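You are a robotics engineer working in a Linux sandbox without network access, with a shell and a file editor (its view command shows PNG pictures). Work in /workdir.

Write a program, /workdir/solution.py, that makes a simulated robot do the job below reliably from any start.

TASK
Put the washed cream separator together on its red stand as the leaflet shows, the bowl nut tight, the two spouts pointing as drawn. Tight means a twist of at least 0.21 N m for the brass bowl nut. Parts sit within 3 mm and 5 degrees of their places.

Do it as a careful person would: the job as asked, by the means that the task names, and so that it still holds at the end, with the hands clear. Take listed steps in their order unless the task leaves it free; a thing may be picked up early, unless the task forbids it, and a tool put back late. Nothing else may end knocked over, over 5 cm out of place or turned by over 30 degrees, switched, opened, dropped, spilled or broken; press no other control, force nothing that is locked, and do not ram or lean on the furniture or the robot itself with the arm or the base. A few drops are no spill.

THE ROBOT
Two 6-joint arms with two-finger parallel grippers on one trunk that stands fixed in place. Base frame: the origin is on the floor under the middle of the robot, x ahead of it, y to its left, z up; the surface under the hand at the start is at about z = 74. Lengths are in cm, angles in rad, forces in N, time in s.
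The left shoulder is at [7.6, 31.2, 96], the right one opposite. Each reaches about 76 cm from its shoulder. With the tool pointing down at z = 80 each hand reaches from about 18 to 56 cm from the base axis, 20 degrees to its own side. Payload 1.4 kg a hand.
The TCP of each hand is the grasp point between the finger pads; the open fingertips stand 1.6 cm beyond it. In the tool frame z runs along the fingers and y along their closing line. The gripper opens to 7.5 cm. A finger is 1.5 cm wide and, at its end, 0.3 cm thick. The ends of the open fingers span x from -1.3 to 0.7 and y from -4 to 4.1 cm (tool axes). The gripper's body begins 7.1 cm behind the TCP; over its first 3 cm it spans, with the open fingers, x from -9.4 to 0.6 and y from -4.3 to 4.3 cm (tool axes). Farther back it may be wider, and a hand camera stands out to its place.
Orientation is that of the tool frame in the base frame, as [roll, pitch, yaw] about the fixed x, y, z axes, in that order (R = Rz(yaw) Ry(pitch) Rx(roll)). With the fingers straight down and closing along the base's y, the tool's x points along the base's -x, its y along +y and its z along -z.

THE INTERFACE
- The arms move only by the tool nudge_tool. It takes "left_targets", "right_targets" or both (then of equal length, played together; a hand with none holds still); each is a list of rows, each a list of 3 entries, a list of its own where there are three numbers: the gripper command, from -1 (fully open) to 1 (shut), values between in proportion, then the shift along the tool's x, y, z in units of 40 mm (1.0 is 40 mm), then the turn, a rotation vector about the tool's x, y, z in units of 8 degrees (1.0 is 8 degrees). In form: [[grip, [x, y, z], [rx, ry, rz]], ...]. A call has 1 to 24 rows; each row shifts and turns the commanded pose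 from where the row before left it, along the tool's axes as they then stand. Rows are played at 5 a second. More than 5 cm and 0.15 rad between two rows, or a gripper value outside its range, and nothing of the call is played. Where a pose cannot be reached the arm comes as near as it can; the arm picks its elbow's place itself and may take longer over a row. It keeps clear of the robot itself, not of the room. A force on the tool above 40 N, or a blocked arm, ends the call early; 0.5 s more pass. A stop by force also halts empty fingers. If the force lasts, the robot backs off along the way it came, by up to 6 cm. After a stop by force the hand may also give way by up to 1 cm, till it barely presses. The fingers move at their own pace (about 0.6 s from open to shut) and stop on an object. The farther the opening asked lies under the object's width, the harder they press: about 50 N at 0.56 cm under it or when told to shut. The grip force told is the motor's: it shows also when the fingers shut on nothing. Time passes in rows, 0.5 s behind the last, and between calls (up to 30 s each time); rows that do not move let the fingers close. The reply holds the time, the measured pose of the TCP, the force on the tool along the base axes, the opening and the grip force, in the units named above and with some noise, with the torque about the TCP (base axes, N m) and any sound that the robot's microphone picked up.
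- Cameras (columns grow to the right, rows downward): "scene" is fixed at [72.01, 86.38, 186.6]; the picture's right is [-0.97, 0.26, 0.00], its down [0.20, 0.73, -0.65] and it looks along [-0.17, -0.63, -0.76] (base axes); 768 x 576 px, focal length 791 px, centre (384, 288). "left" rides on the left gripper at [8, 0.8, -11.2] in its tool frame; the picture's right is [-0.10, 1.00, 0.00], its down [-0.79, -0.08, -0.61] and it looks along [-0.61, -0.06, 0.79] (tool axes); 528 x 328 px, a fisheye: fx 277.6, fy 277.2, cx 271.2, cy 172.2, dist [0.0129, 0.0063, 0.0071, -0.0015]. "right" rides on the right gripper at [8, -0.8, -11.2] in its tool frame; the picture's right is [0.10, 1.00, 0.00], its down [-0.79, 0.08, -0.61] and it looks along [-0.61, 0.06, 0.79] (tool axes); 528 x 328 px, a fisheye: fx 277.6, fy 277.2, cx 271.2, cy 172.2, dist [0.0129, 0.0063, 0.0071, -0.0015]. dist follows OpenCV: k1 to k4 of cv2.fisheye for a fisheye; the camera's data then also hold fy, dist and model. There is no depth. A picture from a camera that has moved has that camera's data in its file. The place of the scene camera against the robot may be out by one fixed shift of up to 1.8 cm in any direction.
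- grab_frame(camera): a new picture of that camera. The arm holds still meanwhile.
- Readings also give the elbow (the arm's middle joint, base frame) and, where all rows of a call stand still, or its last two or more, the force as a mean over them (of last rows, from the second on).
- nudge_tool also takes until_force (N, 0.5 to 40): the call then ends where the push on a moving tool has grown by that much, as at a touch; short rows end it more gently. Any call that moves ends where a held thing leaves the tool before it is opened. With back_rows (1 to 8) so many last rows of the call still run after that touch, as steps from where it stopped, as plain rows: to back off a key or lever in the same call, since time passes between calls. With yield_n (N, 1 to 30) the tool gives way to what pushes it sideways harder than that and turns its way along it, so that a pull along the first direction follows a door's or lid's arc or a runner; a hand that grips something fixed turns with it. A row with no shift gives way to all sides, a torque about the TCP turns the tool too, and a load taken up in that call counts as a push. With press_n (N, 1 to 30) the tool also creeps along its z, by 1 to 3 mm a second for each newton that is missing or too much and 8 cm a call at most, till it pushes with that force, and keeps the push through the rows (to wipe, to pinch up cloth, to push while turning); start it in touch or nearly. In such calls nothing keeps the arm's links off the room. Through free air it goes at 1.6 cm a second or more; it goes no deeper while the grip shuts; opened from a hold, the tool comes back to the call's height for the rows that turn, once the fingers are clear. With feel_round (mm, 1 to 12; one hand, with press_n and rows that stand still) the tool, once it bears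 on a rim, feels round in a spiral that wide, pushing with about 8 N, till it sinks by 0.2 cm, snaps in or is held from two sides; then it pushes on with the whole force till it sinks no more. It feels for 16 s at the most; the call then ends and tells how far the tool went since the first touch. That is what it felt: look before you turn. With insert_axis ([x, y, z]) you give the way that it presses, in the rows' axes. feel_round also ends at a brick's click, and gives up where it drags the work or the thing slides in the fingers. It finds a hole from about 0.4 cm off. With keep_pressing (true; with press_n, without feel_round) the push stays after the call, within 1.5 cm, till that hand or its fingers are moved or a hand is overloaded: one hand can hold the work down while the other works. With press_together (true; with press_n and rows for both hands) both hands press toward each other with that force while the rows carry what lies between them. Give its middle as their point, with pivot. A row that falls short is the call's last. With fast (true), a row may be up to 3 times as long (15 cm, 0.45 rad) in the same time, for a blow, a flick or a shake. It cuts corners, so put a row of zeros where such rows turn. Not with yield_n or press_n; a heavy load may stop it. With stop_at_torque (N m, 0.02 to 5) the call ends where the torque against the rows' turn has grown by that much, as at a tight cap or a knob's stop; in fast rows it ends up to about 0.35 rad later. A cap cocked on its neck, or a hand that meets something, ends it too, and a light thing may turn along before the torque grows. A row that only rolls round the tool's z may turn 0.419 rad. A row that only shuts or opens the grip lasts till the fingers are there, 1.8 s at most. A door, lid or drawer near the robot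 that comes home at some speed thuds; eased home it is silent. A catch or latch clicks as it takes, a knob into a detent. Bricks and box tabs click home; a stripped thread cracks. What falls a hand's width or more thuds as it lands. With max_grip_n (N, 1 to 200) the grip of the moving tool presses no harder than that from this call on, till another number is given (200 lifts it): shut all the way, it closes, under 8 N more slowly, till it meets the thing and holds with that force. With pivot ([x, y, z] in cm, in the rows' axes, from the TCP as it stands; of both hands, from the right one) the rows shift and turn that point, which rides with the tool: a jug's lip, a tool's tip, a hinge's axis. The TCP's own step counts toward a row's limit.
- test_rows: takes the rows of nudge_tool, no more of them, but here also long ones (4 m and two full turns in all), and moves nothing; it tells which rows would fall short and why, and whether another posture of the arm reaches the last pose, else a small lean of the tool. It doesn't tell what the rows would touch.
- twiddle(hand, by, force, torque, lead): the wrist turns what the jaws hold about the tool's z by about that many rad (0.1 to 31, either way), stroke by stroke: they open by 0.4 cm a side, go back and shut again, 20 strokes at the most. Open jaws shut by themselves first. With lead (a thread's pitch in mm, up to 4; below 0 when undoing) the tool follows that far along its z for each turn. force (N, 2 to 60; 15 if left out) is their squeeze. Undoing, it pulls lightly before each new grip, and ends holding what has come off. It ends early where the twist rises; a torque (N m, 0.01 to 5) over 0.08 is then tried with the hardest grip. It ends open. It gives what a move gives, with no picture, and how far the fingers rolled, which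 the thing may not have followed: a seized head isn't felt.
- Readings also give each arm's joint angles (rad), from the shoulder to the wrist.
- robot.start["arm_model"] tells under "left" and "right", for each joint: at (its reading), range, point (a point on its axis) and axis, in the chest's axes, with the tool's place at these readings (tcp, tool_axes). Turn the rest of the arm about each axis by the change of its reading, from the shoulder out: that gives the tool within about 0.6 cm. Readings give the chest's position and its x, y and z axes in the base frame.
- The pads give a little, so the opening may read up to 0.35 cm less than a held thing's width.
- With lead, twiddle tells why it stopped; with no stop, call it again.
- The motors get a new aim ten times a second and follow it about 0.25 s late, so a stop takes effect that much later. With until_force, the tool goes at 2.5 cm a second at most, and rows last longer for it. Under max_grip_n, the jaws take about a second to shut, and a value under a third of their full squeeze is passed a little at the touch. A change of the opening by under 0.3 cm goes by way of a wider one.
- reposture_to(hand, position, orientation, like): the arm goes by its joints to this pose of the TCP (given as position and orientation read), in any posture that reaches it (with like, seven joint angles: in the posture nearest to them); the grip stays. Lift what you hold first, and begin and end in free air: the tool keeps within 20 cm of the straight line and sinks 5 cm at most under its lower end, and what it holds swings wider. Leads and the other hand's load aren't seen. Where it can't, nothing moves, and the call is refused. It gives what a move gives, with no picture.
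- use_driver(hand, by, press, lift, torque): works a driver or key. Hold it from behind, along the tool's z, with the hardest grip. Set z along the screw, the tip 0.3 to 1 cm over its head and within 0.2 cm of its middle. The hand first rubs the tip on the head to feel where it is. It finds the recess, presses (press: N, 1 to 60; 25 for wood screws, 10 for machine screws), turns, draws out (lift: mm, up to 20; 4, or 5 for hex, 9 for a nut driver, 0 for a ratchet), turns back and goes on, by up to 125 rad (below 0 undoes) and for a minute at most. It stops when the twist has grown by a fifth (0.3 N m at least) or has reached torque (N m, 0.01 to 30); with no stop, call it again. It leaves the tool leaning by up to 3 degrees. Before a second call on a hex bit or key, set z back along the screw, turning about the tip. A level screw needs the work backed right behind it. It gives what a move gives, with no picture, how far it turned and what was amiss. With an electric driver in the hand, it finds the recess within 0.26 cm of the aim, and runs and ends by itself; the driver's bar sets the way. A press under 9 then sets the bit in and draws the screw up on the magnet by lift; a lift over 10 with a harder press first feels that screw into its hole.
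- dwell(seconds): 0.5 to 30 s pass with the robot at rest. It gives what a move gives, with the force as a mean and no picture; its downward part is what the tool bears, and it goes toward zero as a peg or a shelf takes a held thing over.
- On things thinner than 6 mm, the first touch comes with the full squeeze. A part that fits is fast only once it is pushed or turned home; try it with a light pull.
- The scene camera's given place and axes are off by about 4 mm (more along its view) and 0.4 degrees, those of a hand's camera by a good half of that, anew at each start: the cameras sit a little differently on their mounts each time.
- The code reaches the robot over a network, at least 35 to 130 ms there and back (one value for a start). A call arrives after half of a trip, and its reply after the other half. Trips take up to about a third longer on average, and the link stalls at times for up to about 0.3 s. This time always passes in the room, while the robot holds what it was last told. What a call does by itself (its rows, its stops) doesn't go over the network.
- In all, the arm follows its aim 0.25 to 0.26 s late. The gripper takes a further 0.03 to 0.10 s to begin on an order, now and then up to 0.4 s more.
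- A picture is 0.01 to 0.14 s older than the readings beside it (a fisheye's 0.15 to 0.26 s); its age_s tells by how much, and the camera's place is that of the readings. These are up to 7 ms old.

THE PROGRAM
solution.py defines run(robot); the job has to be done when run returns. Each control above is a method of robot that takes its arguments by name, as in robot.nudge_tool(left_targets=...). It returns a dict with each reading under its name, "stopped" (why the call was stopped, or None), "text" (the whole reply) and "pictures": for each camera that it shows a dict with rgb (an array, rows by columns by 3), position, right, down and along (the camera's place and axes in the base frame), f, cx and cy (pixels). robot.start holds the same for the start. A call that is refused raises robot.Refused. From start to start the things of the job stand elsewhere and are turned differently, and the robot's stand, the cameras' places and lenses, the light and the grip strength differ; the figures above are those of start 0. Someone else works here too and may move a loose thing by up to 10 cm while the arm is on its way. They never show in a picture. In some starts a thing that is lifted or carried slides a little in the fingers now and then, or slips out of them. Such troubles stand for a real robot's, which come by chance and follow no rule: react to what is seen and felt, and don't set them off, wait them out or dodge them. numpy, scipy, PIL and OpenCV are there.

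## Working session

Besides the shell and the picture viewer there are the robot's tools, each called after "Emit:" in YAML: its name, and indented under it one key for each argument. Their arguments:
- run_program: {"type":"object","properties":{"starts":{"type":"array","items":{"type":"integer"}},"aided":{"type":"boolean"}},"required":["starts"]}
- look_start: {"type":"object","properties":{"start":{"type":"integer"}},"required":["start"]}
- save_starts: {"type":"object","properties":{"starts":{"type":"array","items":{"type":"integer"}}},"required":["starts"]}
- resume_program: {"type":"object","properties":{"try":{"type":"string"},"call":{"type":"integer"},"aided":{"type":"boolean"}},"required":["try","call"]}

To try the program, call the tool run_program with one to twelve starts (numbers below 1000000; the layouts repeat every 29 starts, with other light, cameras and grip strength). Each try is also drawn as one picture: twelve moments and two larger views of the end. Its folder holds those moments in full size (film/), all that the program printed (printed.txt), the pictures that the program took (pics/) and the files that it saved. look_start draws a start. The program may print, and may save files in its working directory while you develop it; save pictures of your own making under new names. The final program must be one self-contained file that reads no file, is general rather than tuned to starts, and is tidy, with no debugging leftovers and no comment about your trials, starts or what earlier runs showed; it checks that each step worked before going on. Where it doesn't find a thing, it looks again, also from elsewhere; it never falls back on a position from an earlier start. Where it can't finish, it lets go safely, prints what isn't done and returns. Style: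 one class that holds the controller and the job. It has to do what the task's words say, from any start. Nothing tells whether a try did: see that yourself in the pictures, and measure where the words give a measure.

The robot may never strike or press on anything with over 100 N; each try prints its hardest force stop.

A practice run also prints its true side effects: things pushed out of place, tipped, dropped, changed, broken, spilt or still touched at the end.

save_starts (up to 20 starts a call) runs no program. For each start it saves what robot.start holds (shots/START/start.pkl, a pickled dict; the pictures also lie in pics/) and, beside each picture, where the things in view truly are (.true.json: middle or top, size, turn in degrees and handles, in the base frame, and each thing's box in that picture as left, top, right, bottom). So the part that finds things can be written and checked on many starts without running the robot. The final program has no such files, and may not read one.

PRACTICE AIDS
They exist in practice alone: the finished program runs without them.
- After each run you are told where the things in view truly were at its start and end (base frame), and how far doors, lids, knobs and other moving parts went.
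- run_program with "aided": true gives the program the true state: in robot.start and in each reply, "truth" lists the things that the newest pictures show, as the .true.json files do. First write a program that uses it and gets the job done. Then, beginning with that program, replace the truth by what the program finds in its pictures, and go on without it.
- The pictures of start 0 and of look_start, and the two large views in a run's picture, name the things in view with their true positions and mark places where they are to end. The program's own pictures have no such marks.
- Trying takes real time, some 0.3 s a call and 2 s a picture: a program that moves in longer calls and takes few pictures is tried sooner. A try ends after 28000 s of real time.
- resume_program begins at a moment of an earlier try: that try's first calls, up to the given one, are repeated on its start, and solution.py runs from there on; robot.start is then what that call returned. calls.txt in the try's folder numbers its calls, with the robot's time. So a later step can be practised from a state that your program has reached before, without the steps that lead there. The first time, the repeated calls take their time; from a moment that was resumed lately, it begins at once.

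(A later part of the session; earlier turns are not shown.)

```bash
cd /workdir; ls; ls src dev /tmp/src_old; wc -l src/*; cat src/a_geom.py
```

```text
dev
leaf.py
pics
runs
shots
solution.py
src
start0
tab.py
v
/tmp/src_old:
a_geom.py
b_vision.py
c_filter.py
d_motion.py

dev:
V1.pkl
V2.pkl
V3.pkl
V4.pkl
dv.py
e1.py
e2.py
e3.py
e4.py
exp.py
j1.py
j2.py
j3.py
j4.py
j5.py
kin.py
lib.py
mk.py
models0.py
mont.py
t1.py
t2.py
t3.py
t4.py
t5.py
t6.py
t7.py
t8.py
t9.py
u1.pkl
u1.py
u2.pkl
u2.py
u3.py
u4.py
u5.py
u6.py
u7.py
u8.py
u9.py
vis.py
w1.py
w2.py
w3.py
w4.py
w5.py
w6.py
w7.py
w8.py
w9.py
x1.py
x2.py
xbase.py

src:
a_geom.py
b_vision.py
c_filter.py
  206 src/a_geom.py
  348 src/b_vision.py
  367 src/c_filter.py
  921 total
"""Puts the cream separator together on its red stand.

Every part is a turned shape of known profile. Its outline is fitted to the edges in the
pictures, and one Kalman filter holds the places of the parts together with the errors of
the arms and cameras. Lengths are in cm, angles in rad; poses are 4 x 4 matrices.
"""
from collections import Counter
from types import SimpleNamespace as Record

import cv2
import numpy as np
from scipy.spatial import ConvexHull
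from scipy.spatial.transform import Rotation

UP = np.array([0.0, 0.0, 1.0])
DEG = np.pi / 180
TABLE = 74.0
HANDS = ("left", "right")
SIDE = {"left": 1, "right": -1}
OTHER = {"left": "right", "right": "left"}
SPOTS = np.mgrid[20:80, -80:60, TABLE:TABLE + 1].reshape(3, -1).T


# ---------------------------------------------------------------- poses

def unit(v):
    return v / (np.linalg.norm(v, axis=-1, keepdims=True) + 1e-12)


def wrap(angle):
    return (angle + np.pi) % (2 * np.pi) - np.pi


def heading(angle):
    """The level unit vector at this azimuth."""
    return np.stack([np.cos(angle), np.sin(angle), np.zeros_like(angle, float)], -1)


def azimuth(v):
    return np.arctan2(v[..., 1], v[..., 0])


def spin(vector):
    return Rotation.from_rotvec(vector).as_matrix()


def pose(place=(0, 0, 0), axes=np.eye(3)):
    place = np.asarray(place, float)
    out = np.zeros(np.broadcast_shapes(place.shape[:-1], axes.shape[:-2]) + (4, 4))
    out[..., :3, :3], out[..., :3, 3], out[..., 3, 3] = axes, place, 1
    return out


def inverse(frame):
    return np.linalg.inv(frame)


def transform(frame, points):
    return points @ np.swapaxes(frame[..., :3, :3], -1, -2) + frame[..., None, :3, 3]


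def stepped(frame, step):
    """The pose shifted by step[:3] and turned about its own origin by step[3:]."""
    return pose(frame[..., :3, 3] + step[..., :3], spin(step[..., 3:]) @ frame[..., :3, :3])


def step_between(start, end):
    turn = Rotation.from_matrix(end[..., :3, :3] @ np.swapaxes(start[..., :3, :3], -1, -2))
    return np.concatenate([end[..., :3, 3] - start[..., :3, 3], turn.as_rotvec()], -1)


def raised(frame, height):
    return pose(height * UP) @ frame


def lean(frame):
    """The angle between a part's axis and the vertical."""
    return np.arccos(np.clip(frame[2, 2], -1, 1))


def turned_about(frame, centre, angle):
    """The pose turned about the vertical through centre."""
    return pose(centre, spin(np.multiply.outer(angle, UP))) @ pose(-centre) @ frame


def level_gap(a, b):
    return np.linalg.norm((a - b)[..., :2], axis=-1)


def line(start, end):
    """Closely spaced poses along the straight way between two poses."""
    return stepped(start, np.linspace(0, 1, 25)[:, None] * step_between(start, end))


def bearing_of(tool):
    return azimuth(tool[..., :3, 1]) - np.pi / 2


def tool_axes(bearing, tilt):
    """Fingers that close level and lean from straight down by tilt towards bearing."""
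    bearing, tilt = np.broadcast_arrays(np.asarray(bearing, float), np.asarray(tilt, float))
    along = np.sin(tilt)[..., None] * heading(bearing) - np.cos(tilt)[..., None] * UP
    across = heading(bearing + np.pi / 2)
    return np.stack([np.cross(across, along), across, along], -1)


# ---------------------------------------------------------------- the arms

SHOULDER, UPPER_ARM, FOREARM, WRIST, HAND, TCP_OFFSET = 2.0, 26.4, 25.23, 7.38, 16.64, 4.42
JOINT_LOW = np.array([-2.55, -1.53, 0.0, -1.295, -1.53, -2.059])
JOINT_HIGH = np.array([2.55, 2.05, 2.81, 1.776, 1.53, 2.059])


def arm_base(hand):
    return np.array([6.0, 30.0 * SIDE[hand], 96.0])


def joints_for(hand, tool):
    """Swing, shoulder, elbow, wrist pitch, wrist yaw and roll for a pose, and the spare reach."""
    x, z = tool[..., :3, 0], tool[..., :3, 2]
    knuckle = tool[..., :3, 3] - TCP_OFFSET * x - HAND * z - arm_base(hand)
    swing = azimuth(knuckle)
    out, across = heading(swing), heading(swing + np.pi / 2)
    pitch = wrap(np.arctan2((z * out).sum(-1), z[..., 2]) - 2) + 2
    reach = np.hypot(knuckle[..., 0], knuckle[..., 1]) - SHOULDER - WRIST * np.sin(pitch)
    rise = knuckle[..., 2] - WRIST * np.cos(pitch)
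    span = np.hypot(reach, rise)
    elbow = np.arccos(np.clip((span ** 2 - UPPER_ARM ** 2 - FOREARM ** 2) / (2 * UPPER_ARM * FOREARM), -1, 1))
    shoulder = np.arctan2(reach, rise) - np.arctan2(FOREARM * np.sin(elbow), UPPER_ARM + FOREARM * np.cos(elbow))
    unrolled = np.cos(pitch)[..., None] * out - np.sin(pitch)[..., None] * UP
    roll = np.arctan2((x * np.cross(z, unrolled)).sum(-1), (x * unrolled).sum(-1))
    yaw = np.arcsin(np.clip((z * across).sum(-1), -1, 1))
    joints = np.stack([swing, shoulder, elbow, pitch - shoulder - elbow, yaw, roll], -1)
    return joints, UPPER_ARM + FOREARM - span


def arm_chain(hand, joints):
    """The tool's pose, and the places of shoulder, elbow, wrist and knuckle."""
    out, across = heading(joints[..., 0]), heading(joints[..., 0] + np.pi / 2)
    slopes = np.cumsum(joints[..., 1:4], -1)[..., None]
    links = np.sin(slopes) * out[..., None, :] + np.cos(slopes) * UP
    lengths = np.array([[UPPER_ARM], [FOREARM], [WRIST]])
    places = arm_base(hand) + np.cumsum(np.concatenate([SHOULDER * out[..., None, :], lengths * links], -2), -2)
    yaw, roll = joints[..., 4:5], joints[..., 5:6]
    z = np.cos(yaw) * links[..., 2, :] + np.sin(yaw) * across
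    unrolled = np.cross(across, links[..., 2, :])
    x = np.cos(roll) * unrolled + np.sin(roll) * np.cross(z, unrolled)
    return pose(places[..., 3, :] + HAND * z + TCP_OFFSET * x, np.stack([x, np.cross(z, x), z], -1)), places


def joint_errors(hand, joints, errors):
    """How far the joints stand from their readings.

    errors holds six fixed offsets, six rates of sag under the arm's weight, and a shift of the
    tool. The joints' share of that shift grows as the elbow straightens.
    """
    tool, places = arm_chain(hand, joints)
    shoulder, elbow, wrist, knuckle = np.moveaxis(places, -2, 0)
    masses = [(1.2, (shoulder + elbow) / 2), (0.9, (elbow + wrist) / 2), (0.4, knuckle),
              (0.7, knuckle + 7 * tool[..., :3, 2])]
    across = heading(joints[..., 0] + np.pi / 2)
    axes = [across, across, across, np.cross(across, unit(knuckle - wrist))]
    loads = np.zeros(joints.shape)
    for k, (hinge, axis) in enumerate(zip((shoulder, elbow, wrist, knuckle), axes)):
        lever = sum(mass * (centre - hinge) for mass, centre in masses[k:])
        loads[..., k + 1] = (np.cross(lever, -0.0981 * UP) * axis).sum(-1)
    share = wrap(joints_for(hand, pose(1e-3 * errors[..., 12:15]) @ tool)[0] - joints) / 1e-3
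    share -= share[..., 2:3] / (1 + (joints[..., 2:3] / 0.09) ** 2) * np.array([0, -0.5, 1, -0.5, 0, 0])
    return errors[..., :6] + errors[..., 6:12] * loads + share



# The finger's cross-sections as (z, x of its back, thickness), and the hand behind it as spheres.
FINGER_SECTIONS = ((1.45, -.5, .3), (.7, -1.2, .4), (-.2, -2, .55), (-1.2, -3, .8), (-2.3, -4, 1.1),
                   (-3.3, -5.1, 1.5), (-4.4, -6.7, 2), (-6, -9.6, 2.7))
PALM_SPHERES = ([(x, y, -7.5, 1.6) for x in (-8, -5.6, -3.2, -.8) for y in (-3, 0, 3)]
                + [(-4.4, 0, z, 3.2) for z in (-10.5, -13.5, -16.6)] + [(-8, 0, -9.6, 1.9)]
                + [(x, 0, -11.6, 1.1) for x in (0, 2, 4, 6)])
PLATFORM = np.array([(-8, -43.5, 60), (17.8, 43.5, 87.5)])


def arm_spheres(hand, tool, opening):
    """Centres and radii of spheres that fill fingers, hand, camera, wrist and arm, and which are fingers."""
    fingers = [(x, side * (opening + thick) / 2, z, thick / 2) for z, back, thick in FINGER_SECTIONS for side in (-1, 1)
               for x in np.linspace(0.55 - thick / 2, back + thick / 2, round((0.55 - back) / max(thick, 0.8)) + 1)]
    spheres = np.array(fingers + PALM_SPHERES + [(8, 0.8 * SIDE[hand], -11.6, 1.7)])
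    joints = joints_for(hand, tool)[0]
    shoulder, elbow, wrist, knuckle = np.moveaxis(arm_chain(hand, joints)[1], -2, 0)
    motor = knuckle - 6.3 * np.cross(heading(joints[..., 0] + np.pi / 2), unit(knuckle - wrist))
    links = ([motor] + [wrist + share * (elbow - wrist) for share in np.linspace(0, 1, 6)]
             + [elbow + share * (shoulder - elbow) for share in np.linspace(0.2, 0.8, 4)])
    centres = np.concatenate([transform(tool, spheres[:, :3]), np.stack(links, -2)], -2)
    radii = np.r_[spheres[:, 3], [4.5] * len(links)]
    return centres, radii, np.arange(len(radii)) < len(fingers)


def sweep(hand, start, end):
    """Closely spaced poses along the way between two poses that follows the arm's swing."""
    base, ends = arm_base(hand), np.array([start, end])
    swings = azimuth(ends[:, :3, 3] - base)
    bearings = swings + wrap(bearing_of(ends) - swings)
    shares = np.linspace(0, 1, 25)
    places = transform(pose(axes=spin(-swings[:, None] * UP)), (ends[:, :3, 3] - base)[:, None])[:, 0]
    path = line(*pose(places, spin(-bearings[:, None] * UP) @ ends[:, :3, :3]))
    swung, turned = (spin(np.interp(shares, (0, 1), angles)[:, None] * UP) for angles in (swings, bearings))
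    return pose(base + (swung @ path[:, :3, 3:])[..., 0], turned @ path[:, :3, :3])
```

```bash
cd /workdir; cat src/b_vision.py
```

```text
# ---------------------------------------------------------------- shapes

def turned(*profile):
    """A solid of revolution; its (radius, height) profile runs out along the foot, up and in again."""
    profile = np.array(profile, float)
    sides = np.roll(profile, -1, 0) - profile
    bends = np.abs(wrap(azimuth(sides) - azimuth(np.roll(sides, 1, 0))))
    rims = np.flatnonzero((bends > 26 * DEG) & (profile[:, 0] > 0.25))
    filled = np.zeros((int(20 * profile[:, 1].max()) + 320, int(20 * profile[:, 0].max()) + 160), np.uint8)
    cv2.fillPoly(filled, [np.int32(np.round(20 * profile + [0, 160]))], 1)
    gaps = (cv2.distanceTransform(1 - filled, cv2.DIST_L2, 0) - cv2.distanceTransform(filled, cv2.DIST_L2, 0)) / 20
    return Record(profile=profile, sides=sides, rims=rims, radius=profile[:, 0].max(), height=profile[:, 1].max(),
                  gaps=gaps)


def gap_to(shape, points):
    """How far points in a solid's frame are from it, up to 8 cm."""
    column = np.minimum(20 * np.hypot(points[..., 0], points[..., 1]) + 0.5, shape.gaps.shape[1] - 1)
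    return shape.gaps[np.clip(20 * points[..., 2] + 160.5, 0, len(shape.gaps) - 1).astype(int), column.astype(int)]


SHAPES = {
    "stand": turned((0, 0), (7, 0), (7, .6), (6.6, .6), (6, 6.2), (5.92, 6.55), (5.72, 6.82), (5.4, 6.97), (5.1, 7),
                    (4.6, 7), (4.6, 7.6), (4.1, 7.6), (4.1, 7), (1.4, 7), (1.4, 7.8), (.33, 7.8), (.33, 8.5),
                    (.24, 8.72), (0, 8.8)),
    "base": turned((0, 0), (3.5, 0), (3.5, .8), (2.8, .8), (2.8, 1.15), (.6, 1.15), (.6, 8.26), (.42, 8.8),
                   (.31, 8.8), (.31, 7), (0, 7)),
    "ring": turned((2.88, 0), (3.3, 0), (3.3, .5), (2.88, .5)),
    "holder": turned((0, 0), (2.7, 0), (1.44, 1.8), (.89, 1.8), (.88, 4.3), (.8, 4.6), (.63, 4.6), (.63, 1), (0, 1)),
    "silver disc": turned((0, 0), (2.7, 0), (1.44, 1.8), (.94, 1.8), (.94, .2), (0, .2)),
    "brass disc": turned((0, 0), (2.7, 0), (1.44, 1.8), (1.24, 1.8), (1.24, 2.8), (.94, 2.8), (.94, .2), (0, .2)),
    "hood": turned((0, 0), (3.2, 0), (3.2, 2.8), (1.69, 5.25), (1.69, 6), (.6, 6), (.6, 4), (0, 4)),
    "nut": turned((.62, 0), (1.42, 0), (1.42, 1.3), (.62, 1.3)),
    "white spout": turned((4.7, 0), (5, 0), (5, 4.55), (5.8, 4.55), (5.8, 6.6), (5.48, 6.6), (5.48, 4.85),
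                          (4.22, 4.85), (4.22, 5.5), (3.98, 5.5), (3.98, 4.55), (4.7, 4.55)),
    "yellow spout": turned((2.6, 0), (5.2, 0), (5.2, .65), (5.8, .65), (5.8, 4), (5.48, 4), (5.48, .95),
                           (2.88, .95), (2.88, 1.47), (2.6, 1.47)),
    "chamber": turned((0, 0), (5.2, 0), (5.2, .65), (5.8, .65), (5.8, 3.6), (5.48, 3.6), (5.48, 1), (3.09, 1),
                      (3.09, 1.6), (2.79, 1.6), (2.79, 1), (0, 1)),
    "float": turned((0, 0), (2.4, 0), (2.6, .4), (2.6, 2), (0, 2)),
    "tank": turned((0, 0), (5.2, 0), (5.3, .4), (7.47, 2.7), (8.55, 8.5), (8.3, 8.5), (7.3, 2.9), (5.3, .9),
                   (1.1, .9), (1.1, 2), (.67, 2), (.67, .5), (0, .5)),
    "plug": turned((0, 0), (.55, 0), (.55, 7.6), (1.08, 7.6), (1.08, 9.5), (0, 9.5)),
}

# What some parts lie on when they are laid out: a peg of the drying board, its socket, or two rails.
PEG = turned((0, 0), (4.6, 0), (4.6, 1.3), (1.1, 1.3), (1.1, 4.3), (.7, 4.3), (.7, 5.2), (0, 5.2))
RESTS = {"silver disc": PEG, "brass disc": PEG,
         "plug": turned((0, 0), (4.6, 0), (4.6, 1.3), (1.05, 1.3), (1.05, 4.1), (0, 4.1)),
         "ring": turned((0, 0), (4.5, 0), (4.5, 1.1), (0, 1.1))}

# A spout's pipe: points along its axis, and its radius.
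PIPES = {"white spout": (np.linspace((6.4, 0, 5.7), (11.2, 0, 5.05), 12), 0.75),
         "yellow spout": (np.linspace((6.4, 0, 1.95), (11.2, 0, 1.6), 12), 0.68)}

# The ranges of redness, blueness and lightness against the table.
COLOURS = {
    "grey": ((.09, .19), (.07, .24), (-.8, 2)), "brass": ((.22, .52), (-1.6, -.35), (-1.2, 2)),
    "blue": ((-.8, -.12), (.35, 1), (-1.2, 1)), "orange": ((.6, 1.3), (-1, -.2), (-.8, 1)),
    "red": ((.45, 1.6), (0, .45), (-1.8, .3)), "black": ((0, .3), (-.02, .4), (-3, -.55)),
    "white": ((.08, .2), (0, .24), (-.15, 2)), "table": ((-.02, .02), (-.03, .03), (-.6, .4)),
}
LOOKS = {kind: Record(colour=colour, foot=foot) for kind, colour, foot in (
    ("stand", "red", 0), ("chamber", "blue", 0), ("yellow spout", "brass", 0), ("tank", "grey", 0),
    ("white spout", "grey", 0), ("float", "orange", 0), ("brass disc", "brass", 2.8), ("base", "grey", 0),
    ("hood", "grey", 0), ("silver disc", "grey", 2.8), ("holder", "grey", 0), ("ring", "black", 1.4),
    ("plug", "black", 1.7), ("nut", "brass", 0))}

# One finger as (x, outward from its pad, z) in tool axes: the lines that its camera sees, and its bulk.
FINGER_LINES = (np.array([(-3.18, 0, -2.2), (-2.02, 0, -.3), (-.32, 0, 1.65)]),
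                np.array([(.6, .31, .98), (.65, .49, -.3), (.7, .68, -1.5), (.75, 1.39, -3.3), (.8, 1.95, -4.8)]))
FINGER_FACES = ConvexHull([(.7, -.1, 1.75), (-.45, -.1, 1.75), (.7, .4, 1.75), (-2.2, -.1, -.2), (-6, -.1, -5),
                           (.9, -.1, -5), (.9, 2.2, -5), (-3, 2.2, -5)]).equations
PALM_FACES = ConvexHull([(x, y, z) for x in (-9.4, 1.2) for y in (-6.5, 6.5) for z in (-8, -4.6)]).equations


def behind_turned(shape, points, eye):
    """Whether the solid stands between each point and the eye, all in its own frame."""
    length = np.linalg.norm(eye - points, axis=1, keepdims=True)
    way = (eye - points) / length
    rise = np.where(np.abs(shape.sides[:, 1]) < 1e-3, 1e-3, shape.sides[:, 1])
    slope = shape.sides[:, 0] / rise
    radius, growth = shape.profile[:, 0] + slope * (points[:, 2:] - shape.profile[:, 1]), slope * way[:, 2:]
    a = (way[:, :2] ** 2).sum(1, keepdims=True) - growth ** 2 + 1e-12
    b = (points[:, :2] * way[:, :2]).sum(1, keepdims=True) - radius * growth
    square = b * b - a * ((points[:, :2] ** 2).sum(1, keepdims=True) - radius ** 2)
    t = (np.array([-1, 1])[:, None, None] * np.sqrt(np.maximum(square, 0)) - b) / a
    share = (points[:, 2:] + t * way[:, 2:] - shape.profile[:, 1]) / rise
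    return ((square > 0) & (t > 0.06) & (t < length) & (share >= 0) & (share <= 1)).any((0, 2))


def behind_convex(faces, points, eye):
    start = points @ faces[:, :3].T + faces[:, 3]
    end = faces[:, :3] @ eye + faces[:, 3]
    crossing = start / np.where(np.abs(start - end) < 1e-9, 1e-9, start - end)
    enter = np.where(start > end, crossing, 0).max(1)
    leave = np.where(start > end, 1, crossing).min(1)
    return np.maximum(enter, 0) < np.minimum(leave, 1)


def behind_gripper(width, points, eye):
    """Whether palm or fingers hide points given in tool axes."""
    hidden = behind_convex(PALM_FACES, points, eye)
    for mirror in np.array([(1, 1, 1), (1, -1, 1)]):
        pad = np.array([0, width / 2, 0])
        hidden |= behind_convex(FINGER_FACES, points * mirror - pad, eye * mirror - pad)
    return hidden


def turned_outline(shape, eye, spacing):
    """Points along the rims and silhouette that the eye sees, with their directions, in the solid's frame."""
    points, directions, facing = [], [], azimuth(eye)
    for radius, height in shape.profile[shape.rims]:
        count = max(8, int(2 * np.pi * radius / spacing))
        angles = facing + np.arange(count) * 2 * np.pi / count
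        points.append(radius * heading(angles) + height * UP)
        directions.append(heading(angles + np.pi / 2))
    for (radius, height), (widening, rise) in zip(shape.profile, shape.sides):
        if rise < 0.25 or radius == 0:
            continue
        cosine = (radius + widening / rise * (eye[2] - height)) / (np.hypot(eye[0], eye[1]) + 1e-6)
        if abs(cosine) < 1:
            count = max(1, int(np.hypot(widening, rise) / spacing))
            shares = (np.arange(count)[:, None] + 0.5) / count
            for out in heading(facing + np.array([-1, 1]) * np.arccos(cosine)):
                points.append((radius + shares * widening) * out + (height + shares * rise) * UP)
                directions.append(np.tile(unit(widening * out + rise * UP), (count, 1)))
    points, directions = np.vstack(points), np.vstack(directions)
    seen = ~behind_turned(shape, points + 0.02 * unit(points * [1, 1, 0]) * (directions[:, 2:] != 0), eye)
    return points[seen], directions[seen]


def mark_outline(kind, eyes):
    """The mark that shows which way a thing faces: the stand's label or a spout's pipe, both along its x.

    For each eye, gives its outline with directions, points on it and points beside it, in the thing's frame.
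    """
    if kind == "stand":
        def on_side(angles, heights):
            return (6.75 - 0.107 * heights)[:, None] * heading(angles * DEG) + heights[:, None] * UP
        ends, heights = np.repeat([-1.0, 1.0], 12), np.tile(np.linspace(3.3, 5, 12), 2)
        mark = [on_side(33.5 * ends, heights), np.tile(UP, (24, 1)), on_side(ends * np.tile([31, 29, 15], 8), heights),
                on_side(ends * np.tile([36, 38, 42], 8), heights)]
        return np.broadcast_to(np.array(mark)[:, None], (4, len(eyes), 24, 3))
    axis, radius = PIPES[kind]
    axis, along = np.vstack([axis, axis]), unit(axis[-1] - axis[0])
    aside = radius * unit(np.cross(along, eyes[:, None] - axis)) * np.repeat([-1, 1], 12)[:, None]
    return np.array([axis + aside, along + 0 * aside, axis + 0.5 * aside, axis + 1.6 * aside])


def finger_outline(width):
    points, directions = [], []
    for line in FINGER_LINES:
        for start, end in zip(line, line[1:]):
            count = int(np.linalg.norm(end - start) / 0.15)
            shares = (np.arange(count)[:, None] + 0.5) / count
            for mirror in np.array([(1, 1, 1), (1, -1, 1)]):
                points.append((start + shares * (end - start) + [0, width / 2, 0]) * mirror)
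                directions.append(np.tile(unit(end - start) * mirror, (count, 1)))
    return np.vstack(points), np.vstack(directions)


# ---------------------------------------------------------------- pictures

def picture_pose(picture):
    axes = np.array([picture["right"], picture["down"], picture["along"]]).T
    return pose(picture["position"], Rotation.from_matrix(axes).as_matrix())


def make_view(picture):
    """A picture with its lens, its tones evened out, and its edge strength in eight directions."""
    tones = np.sqrt(picture["rgb"].astype(np.float32) + 4)
    tones *= 10 / np.median(tones)
    soft = cv2.GaussianBlur(tones, (0, 0), 1.0)
    dx, dy = cv2.Sobel(soft, cv2.CV_32F, 1, 0) / 8, cv2.Sobel(soft, cv2.CV_32F, 0, 1) / 8
    slopes = np.array([np.linalg.norm(dx * np.cos(a) + dy * np.sin(a), axis=2) for a in np.arange(8) * np.pi / 8])
    edges = np.maximum(slopes - np.roll(slopes, 4, 0), 0)
    return Record(rgb=picture["rgb"], tones=cv2.GaussianBlur(tones, (0, 0), 0.6), edges=edges / (edges + 0.2),
                  size=np.array(tones.shape[1::-1]), focal=np.array([picture["f"], picture.get("fy", picture["f"])]),
                  centre=np.array([picture["cx"], picture["cy"]]) - 0.5, fisheye=picture.get("dist"),
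                  given=picture_pose(picture), pose=picture_pose(picture))


def seen(view, thing):
    """True if the view showed the thing, False if it was missing there, None if it was out of sight."""
    return view.found.get(thing.slot.start)


def project(view, points):
    local = (points - view.pose[:3, 3]) @ view.pose[:3, :3]
    if view.fisheye is None:
        return local[..., :2] / np.maximum(local[..., 2:], 1e-3) * view.focal + view.centre
    off_axis = np.hypot(local[..., 0], local[..., 1]) + 1e-9
    angle = np.arctan2(off_axis, local[..., 2])
    bent = angle * np.polyval([*view.fisheye[::-1], 1], angle ** 2)
    return local[..., :2] * (bent / off_axis)[..., None] * view.focal + view.centre


def in_picture(view, pixels, border=4):
    return ((pixels > border) & (pixels < view.size - 1 - border)).all(-1)


def sample(image, pixels):
    """The image between its pixels; pixels is a table of (column, row)."""
    return cv2.remap(image, pixels.astype(np.float32), None, cv2.INTER_LINEAR, borderMode=cv2.BORDER_REPLICATE)


def edge_strength(view, pixels, normals):
    direction = np.round(azimuth(normals) * 8 / np.pi).astype(int) % 8
    pixels = np.clip(np.round(pixels).astype(int), 0, view.size - 1)
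    return view.edges[direction, pixels[..., 1], pixels[..., 0]]


def outline_in(view, points, directions):
    """Where an outline falls in the picture, its normals there, and how its pixels follow a shift."""
    pixels = project(view, points)
    flow = np.stack([project(view, points + 0.01 * axis) - pixels for axis in np.eye(3)], -1) / 0.01
    along = unit(np.einsum("nij,nj->ni", flow, directions))
    return pixels, along[:, ::-1] * [-1, 1], flow


def nearest_edges(view, pixels, normals, width):
    """How far along each normal the likeliest edge lies, and how clear it is (0 to 1)."""
    offsets = np.arange(-width - 1, width + 1.01, 0.5)
    line = pixels[:, None] + normals[:, None] * offsets[:, None]
    along = (normals[:, ::-1] * [-1, 1])[:, None]
    tones = sum(sample(view.tones, line + k * along) for k in (-1, 0, 1)) / 3
    slope = np.linalg.norm(tones[:, 2:] - tones[:, :-2], axis=2)
    left, middle, right, offsets = slope[:, :-2], slope[:, 1:-1], slope[:, 2:], offsets[2:-2]
    merit = ((middle >= right) & (middle > left)) * middle / (middle + 0.4) * np.exp(-1.4 * (offsets / width) ** 2)
    best = np.arange(len(pixels)), merit.argmax(1)
    left, middle, right, found = left[best], middle[best], right[best], merit[best] > 0
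    distance = offsets[best[1]] + 0.25 * (left - right) / np.minimum(left - 2 * middle + right, -1e-6)
    return distance * found, found * middle ** 2 / (middle ** 2 + 0.09)


def best_shift(view, points, directions, spread):
    """The shift within the given covariance that lays an outline best onto the picture's edges."""
    thin = slice(None, None, max(1, len(points) // 120))
    pixels, normals, flow = outline_in(view, points[thin], directions[thin])
    root = np.linalg.cholesky(spread)
    gains, axes = np.linalg.eigh(root.T @ np.einsum("nij,nik->jk", flow, flow) @ root / len(flow))
    counts = np.minimum(2 * np.sqrt(np.maximum(gains, 0)), (3, 20, 20)).astype(int)
    grid = np.stack(np.meshgrid(*[np.arange(-n, n + 1) * 3 / max(n, 1) for n in counts]), -1).reshape(-1, 3)
    grid = grid[(grid ** 2).sum(1) < 10]
    shifts = grid @ (root @ axes).T
    strength = edge_strength(view, pixels + np.einsum("nij,kj->kni", flow, shifts), normals).mean(1)
    return shifts[np.argmax(60 * strength - 0.5 * (grid ** 2).sum(1))]


def fit_outline(view, trace, start, spread):
    """Fits a body's pose to the picture, from a guess and its covariance; None if too little shows.

    trace(pose) gives the body's visible outline. The score is the share of it that lies on edges.
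    """
    points, directions = trace(start)
    if len(points) < 16:
        return None
    stiffness = np.linalg.inv(spread)
    step = np.r_[best_shift(view, points, directions, spread[:3, :3]), 0, 0, 0]
    step = spread[:, :3] @ np.linalg.solve(spread[:3, :3], step[:3])
    for width in (4, 4, 3, 2.5, 2, 1.5):
        found = stepped(start, step)
        points, directions = trace(found)
        if len(points) < 16:
            return None
        pixels, normals, flow = outline_in(view, points, directions)
        distance, clarity = nearest_edges(view, pixels, normals, width)
        push = np.einsum("ni,nij->nj", normals, flow)
        slopes = np.hstack([push, np.cross(points - found[:3, 3], push)])
        weights = clarity / (1 + (distance / (0.3 * width)) ** 2) / (0.15 + len(points) / 400)
        covariance = np.linalg.inv(stiffness + slopes.T @ (slopes * weights[:, None]))
        step = step + covariance @ (slopes.T @ (weights * distance) - stiffness @ step)
    score = np.mean(edge_strength(view, pixels, normals) * np.exp(-0.5 * (distance / 0.8) ** 2) * (clarity > 0))
    return Record(pose=stepped(start, step), step=step, covariance=covariance, score=score, points=len(points),
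                  surprise=step @ stiffness @ step)



def tints(view):
    """Redness, blueness and lightness of each pixel against those of the green table."""
    logs = np.log(cv2.GaussianBlur(view.rgb.astype(np.float32), (0, 0), 0.8) + 6)
    values = np.stack([logs[..., 0] - logs[..., 1], logs[..., 2] - logs[..., 1], logs[..., 1]], -1)
    pixels = project(view, np.mgrid[25:70, -45:45, TABLE:TABLE + 1].reshape(3, -1).T)
    table = sample(values, pixels[None])[0][in_picture(view, pixels)]
    green = table[(table[:, 0] < -0.02) & (table[:, 1] < -0.05)]
    if len(green) < 50:
        return values - np.float32([-0.14, -0.22, np.median(values[..., 2])])
    alike = np.linalg.norm((green[:, None] - green[::10]) * [1, 1, 0.15], axis=2) < 0.05
    return values - np.median(green[alike[:, alike.sum(0).argmax()]], 0)


def colour_map(view, colour):
    """How well each pixel fits the colour, from 0 to 1."""
    if not hasattr(view, "tints"):
        view.tints = tints(view)
    low, high = np.float32(COLOURS[colour]).T
    beyond = np.maximum(np.maximum(low - view.tints, view.tints - high), 0) / np.float32([0.05, 0.05, 0.2])
    return np.exp(-0.5 * (beyond ** 2).sum(-1))


def surface_points(shape, count):
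    """Points spread evenly over a solid."""
    areas = np.r_[0, np.cumsum(np.linalg.norm(shape.sides, axis=1) * (shape.profile + shape.sides / 2)[:, 0])]
    marks = np.interp((np.arange(count) + 0.5) / count, areas / areas[-1], np.arange(len(areas)))
    radius, height = (shape.profile[marks.astype(int)] + (marks % 1)[:, None] * shape.sides[marks.astype(int)]).T
    return radius[:, None] * heading(2.4 * np.arange(count)) + height[:, None] * UP


def colour_share(view, colours, places, points):
    return np.concatenate([sample(colours, project(view, part[:, None] + points)).mean(1)
                           for part in np.array_split(places, len(places) // 9999 + 1)])


def likeness(view, colours, shape, places):
    """How much the picture looks like this solid standing at each of these neighbouring places."""
    eye = view.pose[:3, 3] - places.mean(0)
    inside, right, turns = 0.95 * surface_points(shape, 40), unit(np.cross(UP, eye)), np.arange(6)[:, None, None]
    beside = (inside + 0.7 * (np.cos(turns) * right + np.sin(turns) * np.cross(unit(eye), right))).reshape(-1, 3)
    beside = beside[~behind_turned(shape, 2 * beside - eye, eye)]
    beside = beside[::max(1, len(beside) // 24)]
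    points, directions = turned_outline(shape, eye, max(0.2, shape.radius / 5))
    normals = outline_in(view, points + places.mean(0), directions)[1]
    pixels = project(view, places[:, None] + points)
    edges = (edge_strength(view, pixels, normals) * in_picture(view, pixels)).mean(1)
    return edges + 0.4 * (colour_share(view, colours, places, inside) - colour_share(view, colours, places, beside))


def likely_places(view, kind, is_free):
    """The free places within reach where the picture looks like a thing of this kind, the likeliest first."""
    shape, colours = SHAPES[kind], colour_map(view, LOOKS[kind].colour)
    grid = np.mgrid[10:92:0.9, -100:85:0.9, :1].reshape(3, -1).T + (TABLE + LOOKS[kind].foot) * UP
    grid = grid[(np.hypot(grid[:, 0] - 6, np.abs(grid[:, 1]) - 30) < 86) & is_free(grid)
                & in_picture(view, project(view, grid + shape.height / 2 * UP))
                & (np.linalg.norm(grid - view.pose[:3, 3], axis=1) < view.focal[0] / 4.5)]
    if not len(grid):
        return []
    inside = colour_share(view, colours, grid, 0.8 * surface_points(shape, 16))
    around = colour_share(view, colours, grid, (shape.radius + 1.5) * heading(np.arange(12) * np.pi / 6))
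    grid = grid[(inside > 0.3) & (around < inside + 0.1) & (around < 0.8)]
    blocks, fine = (grid[:, :2] // 4.5) @ [100, 1], np.mgrid[-0.3:0.4:0.3, -0.3:0.4:0.3, :1].reshape(3, -1).T
    found = []
    for block in np.unique(blocks):
        places = (grid[blocks == block, None] + fine).reshape(-1, 3)
        merits = likeness(view, colours, shape, places)
        found.append(Record(merit=merits.max(), place=places[merits.argmax()]))
    return sorted(found, key=lambda find: -find.merit)
```

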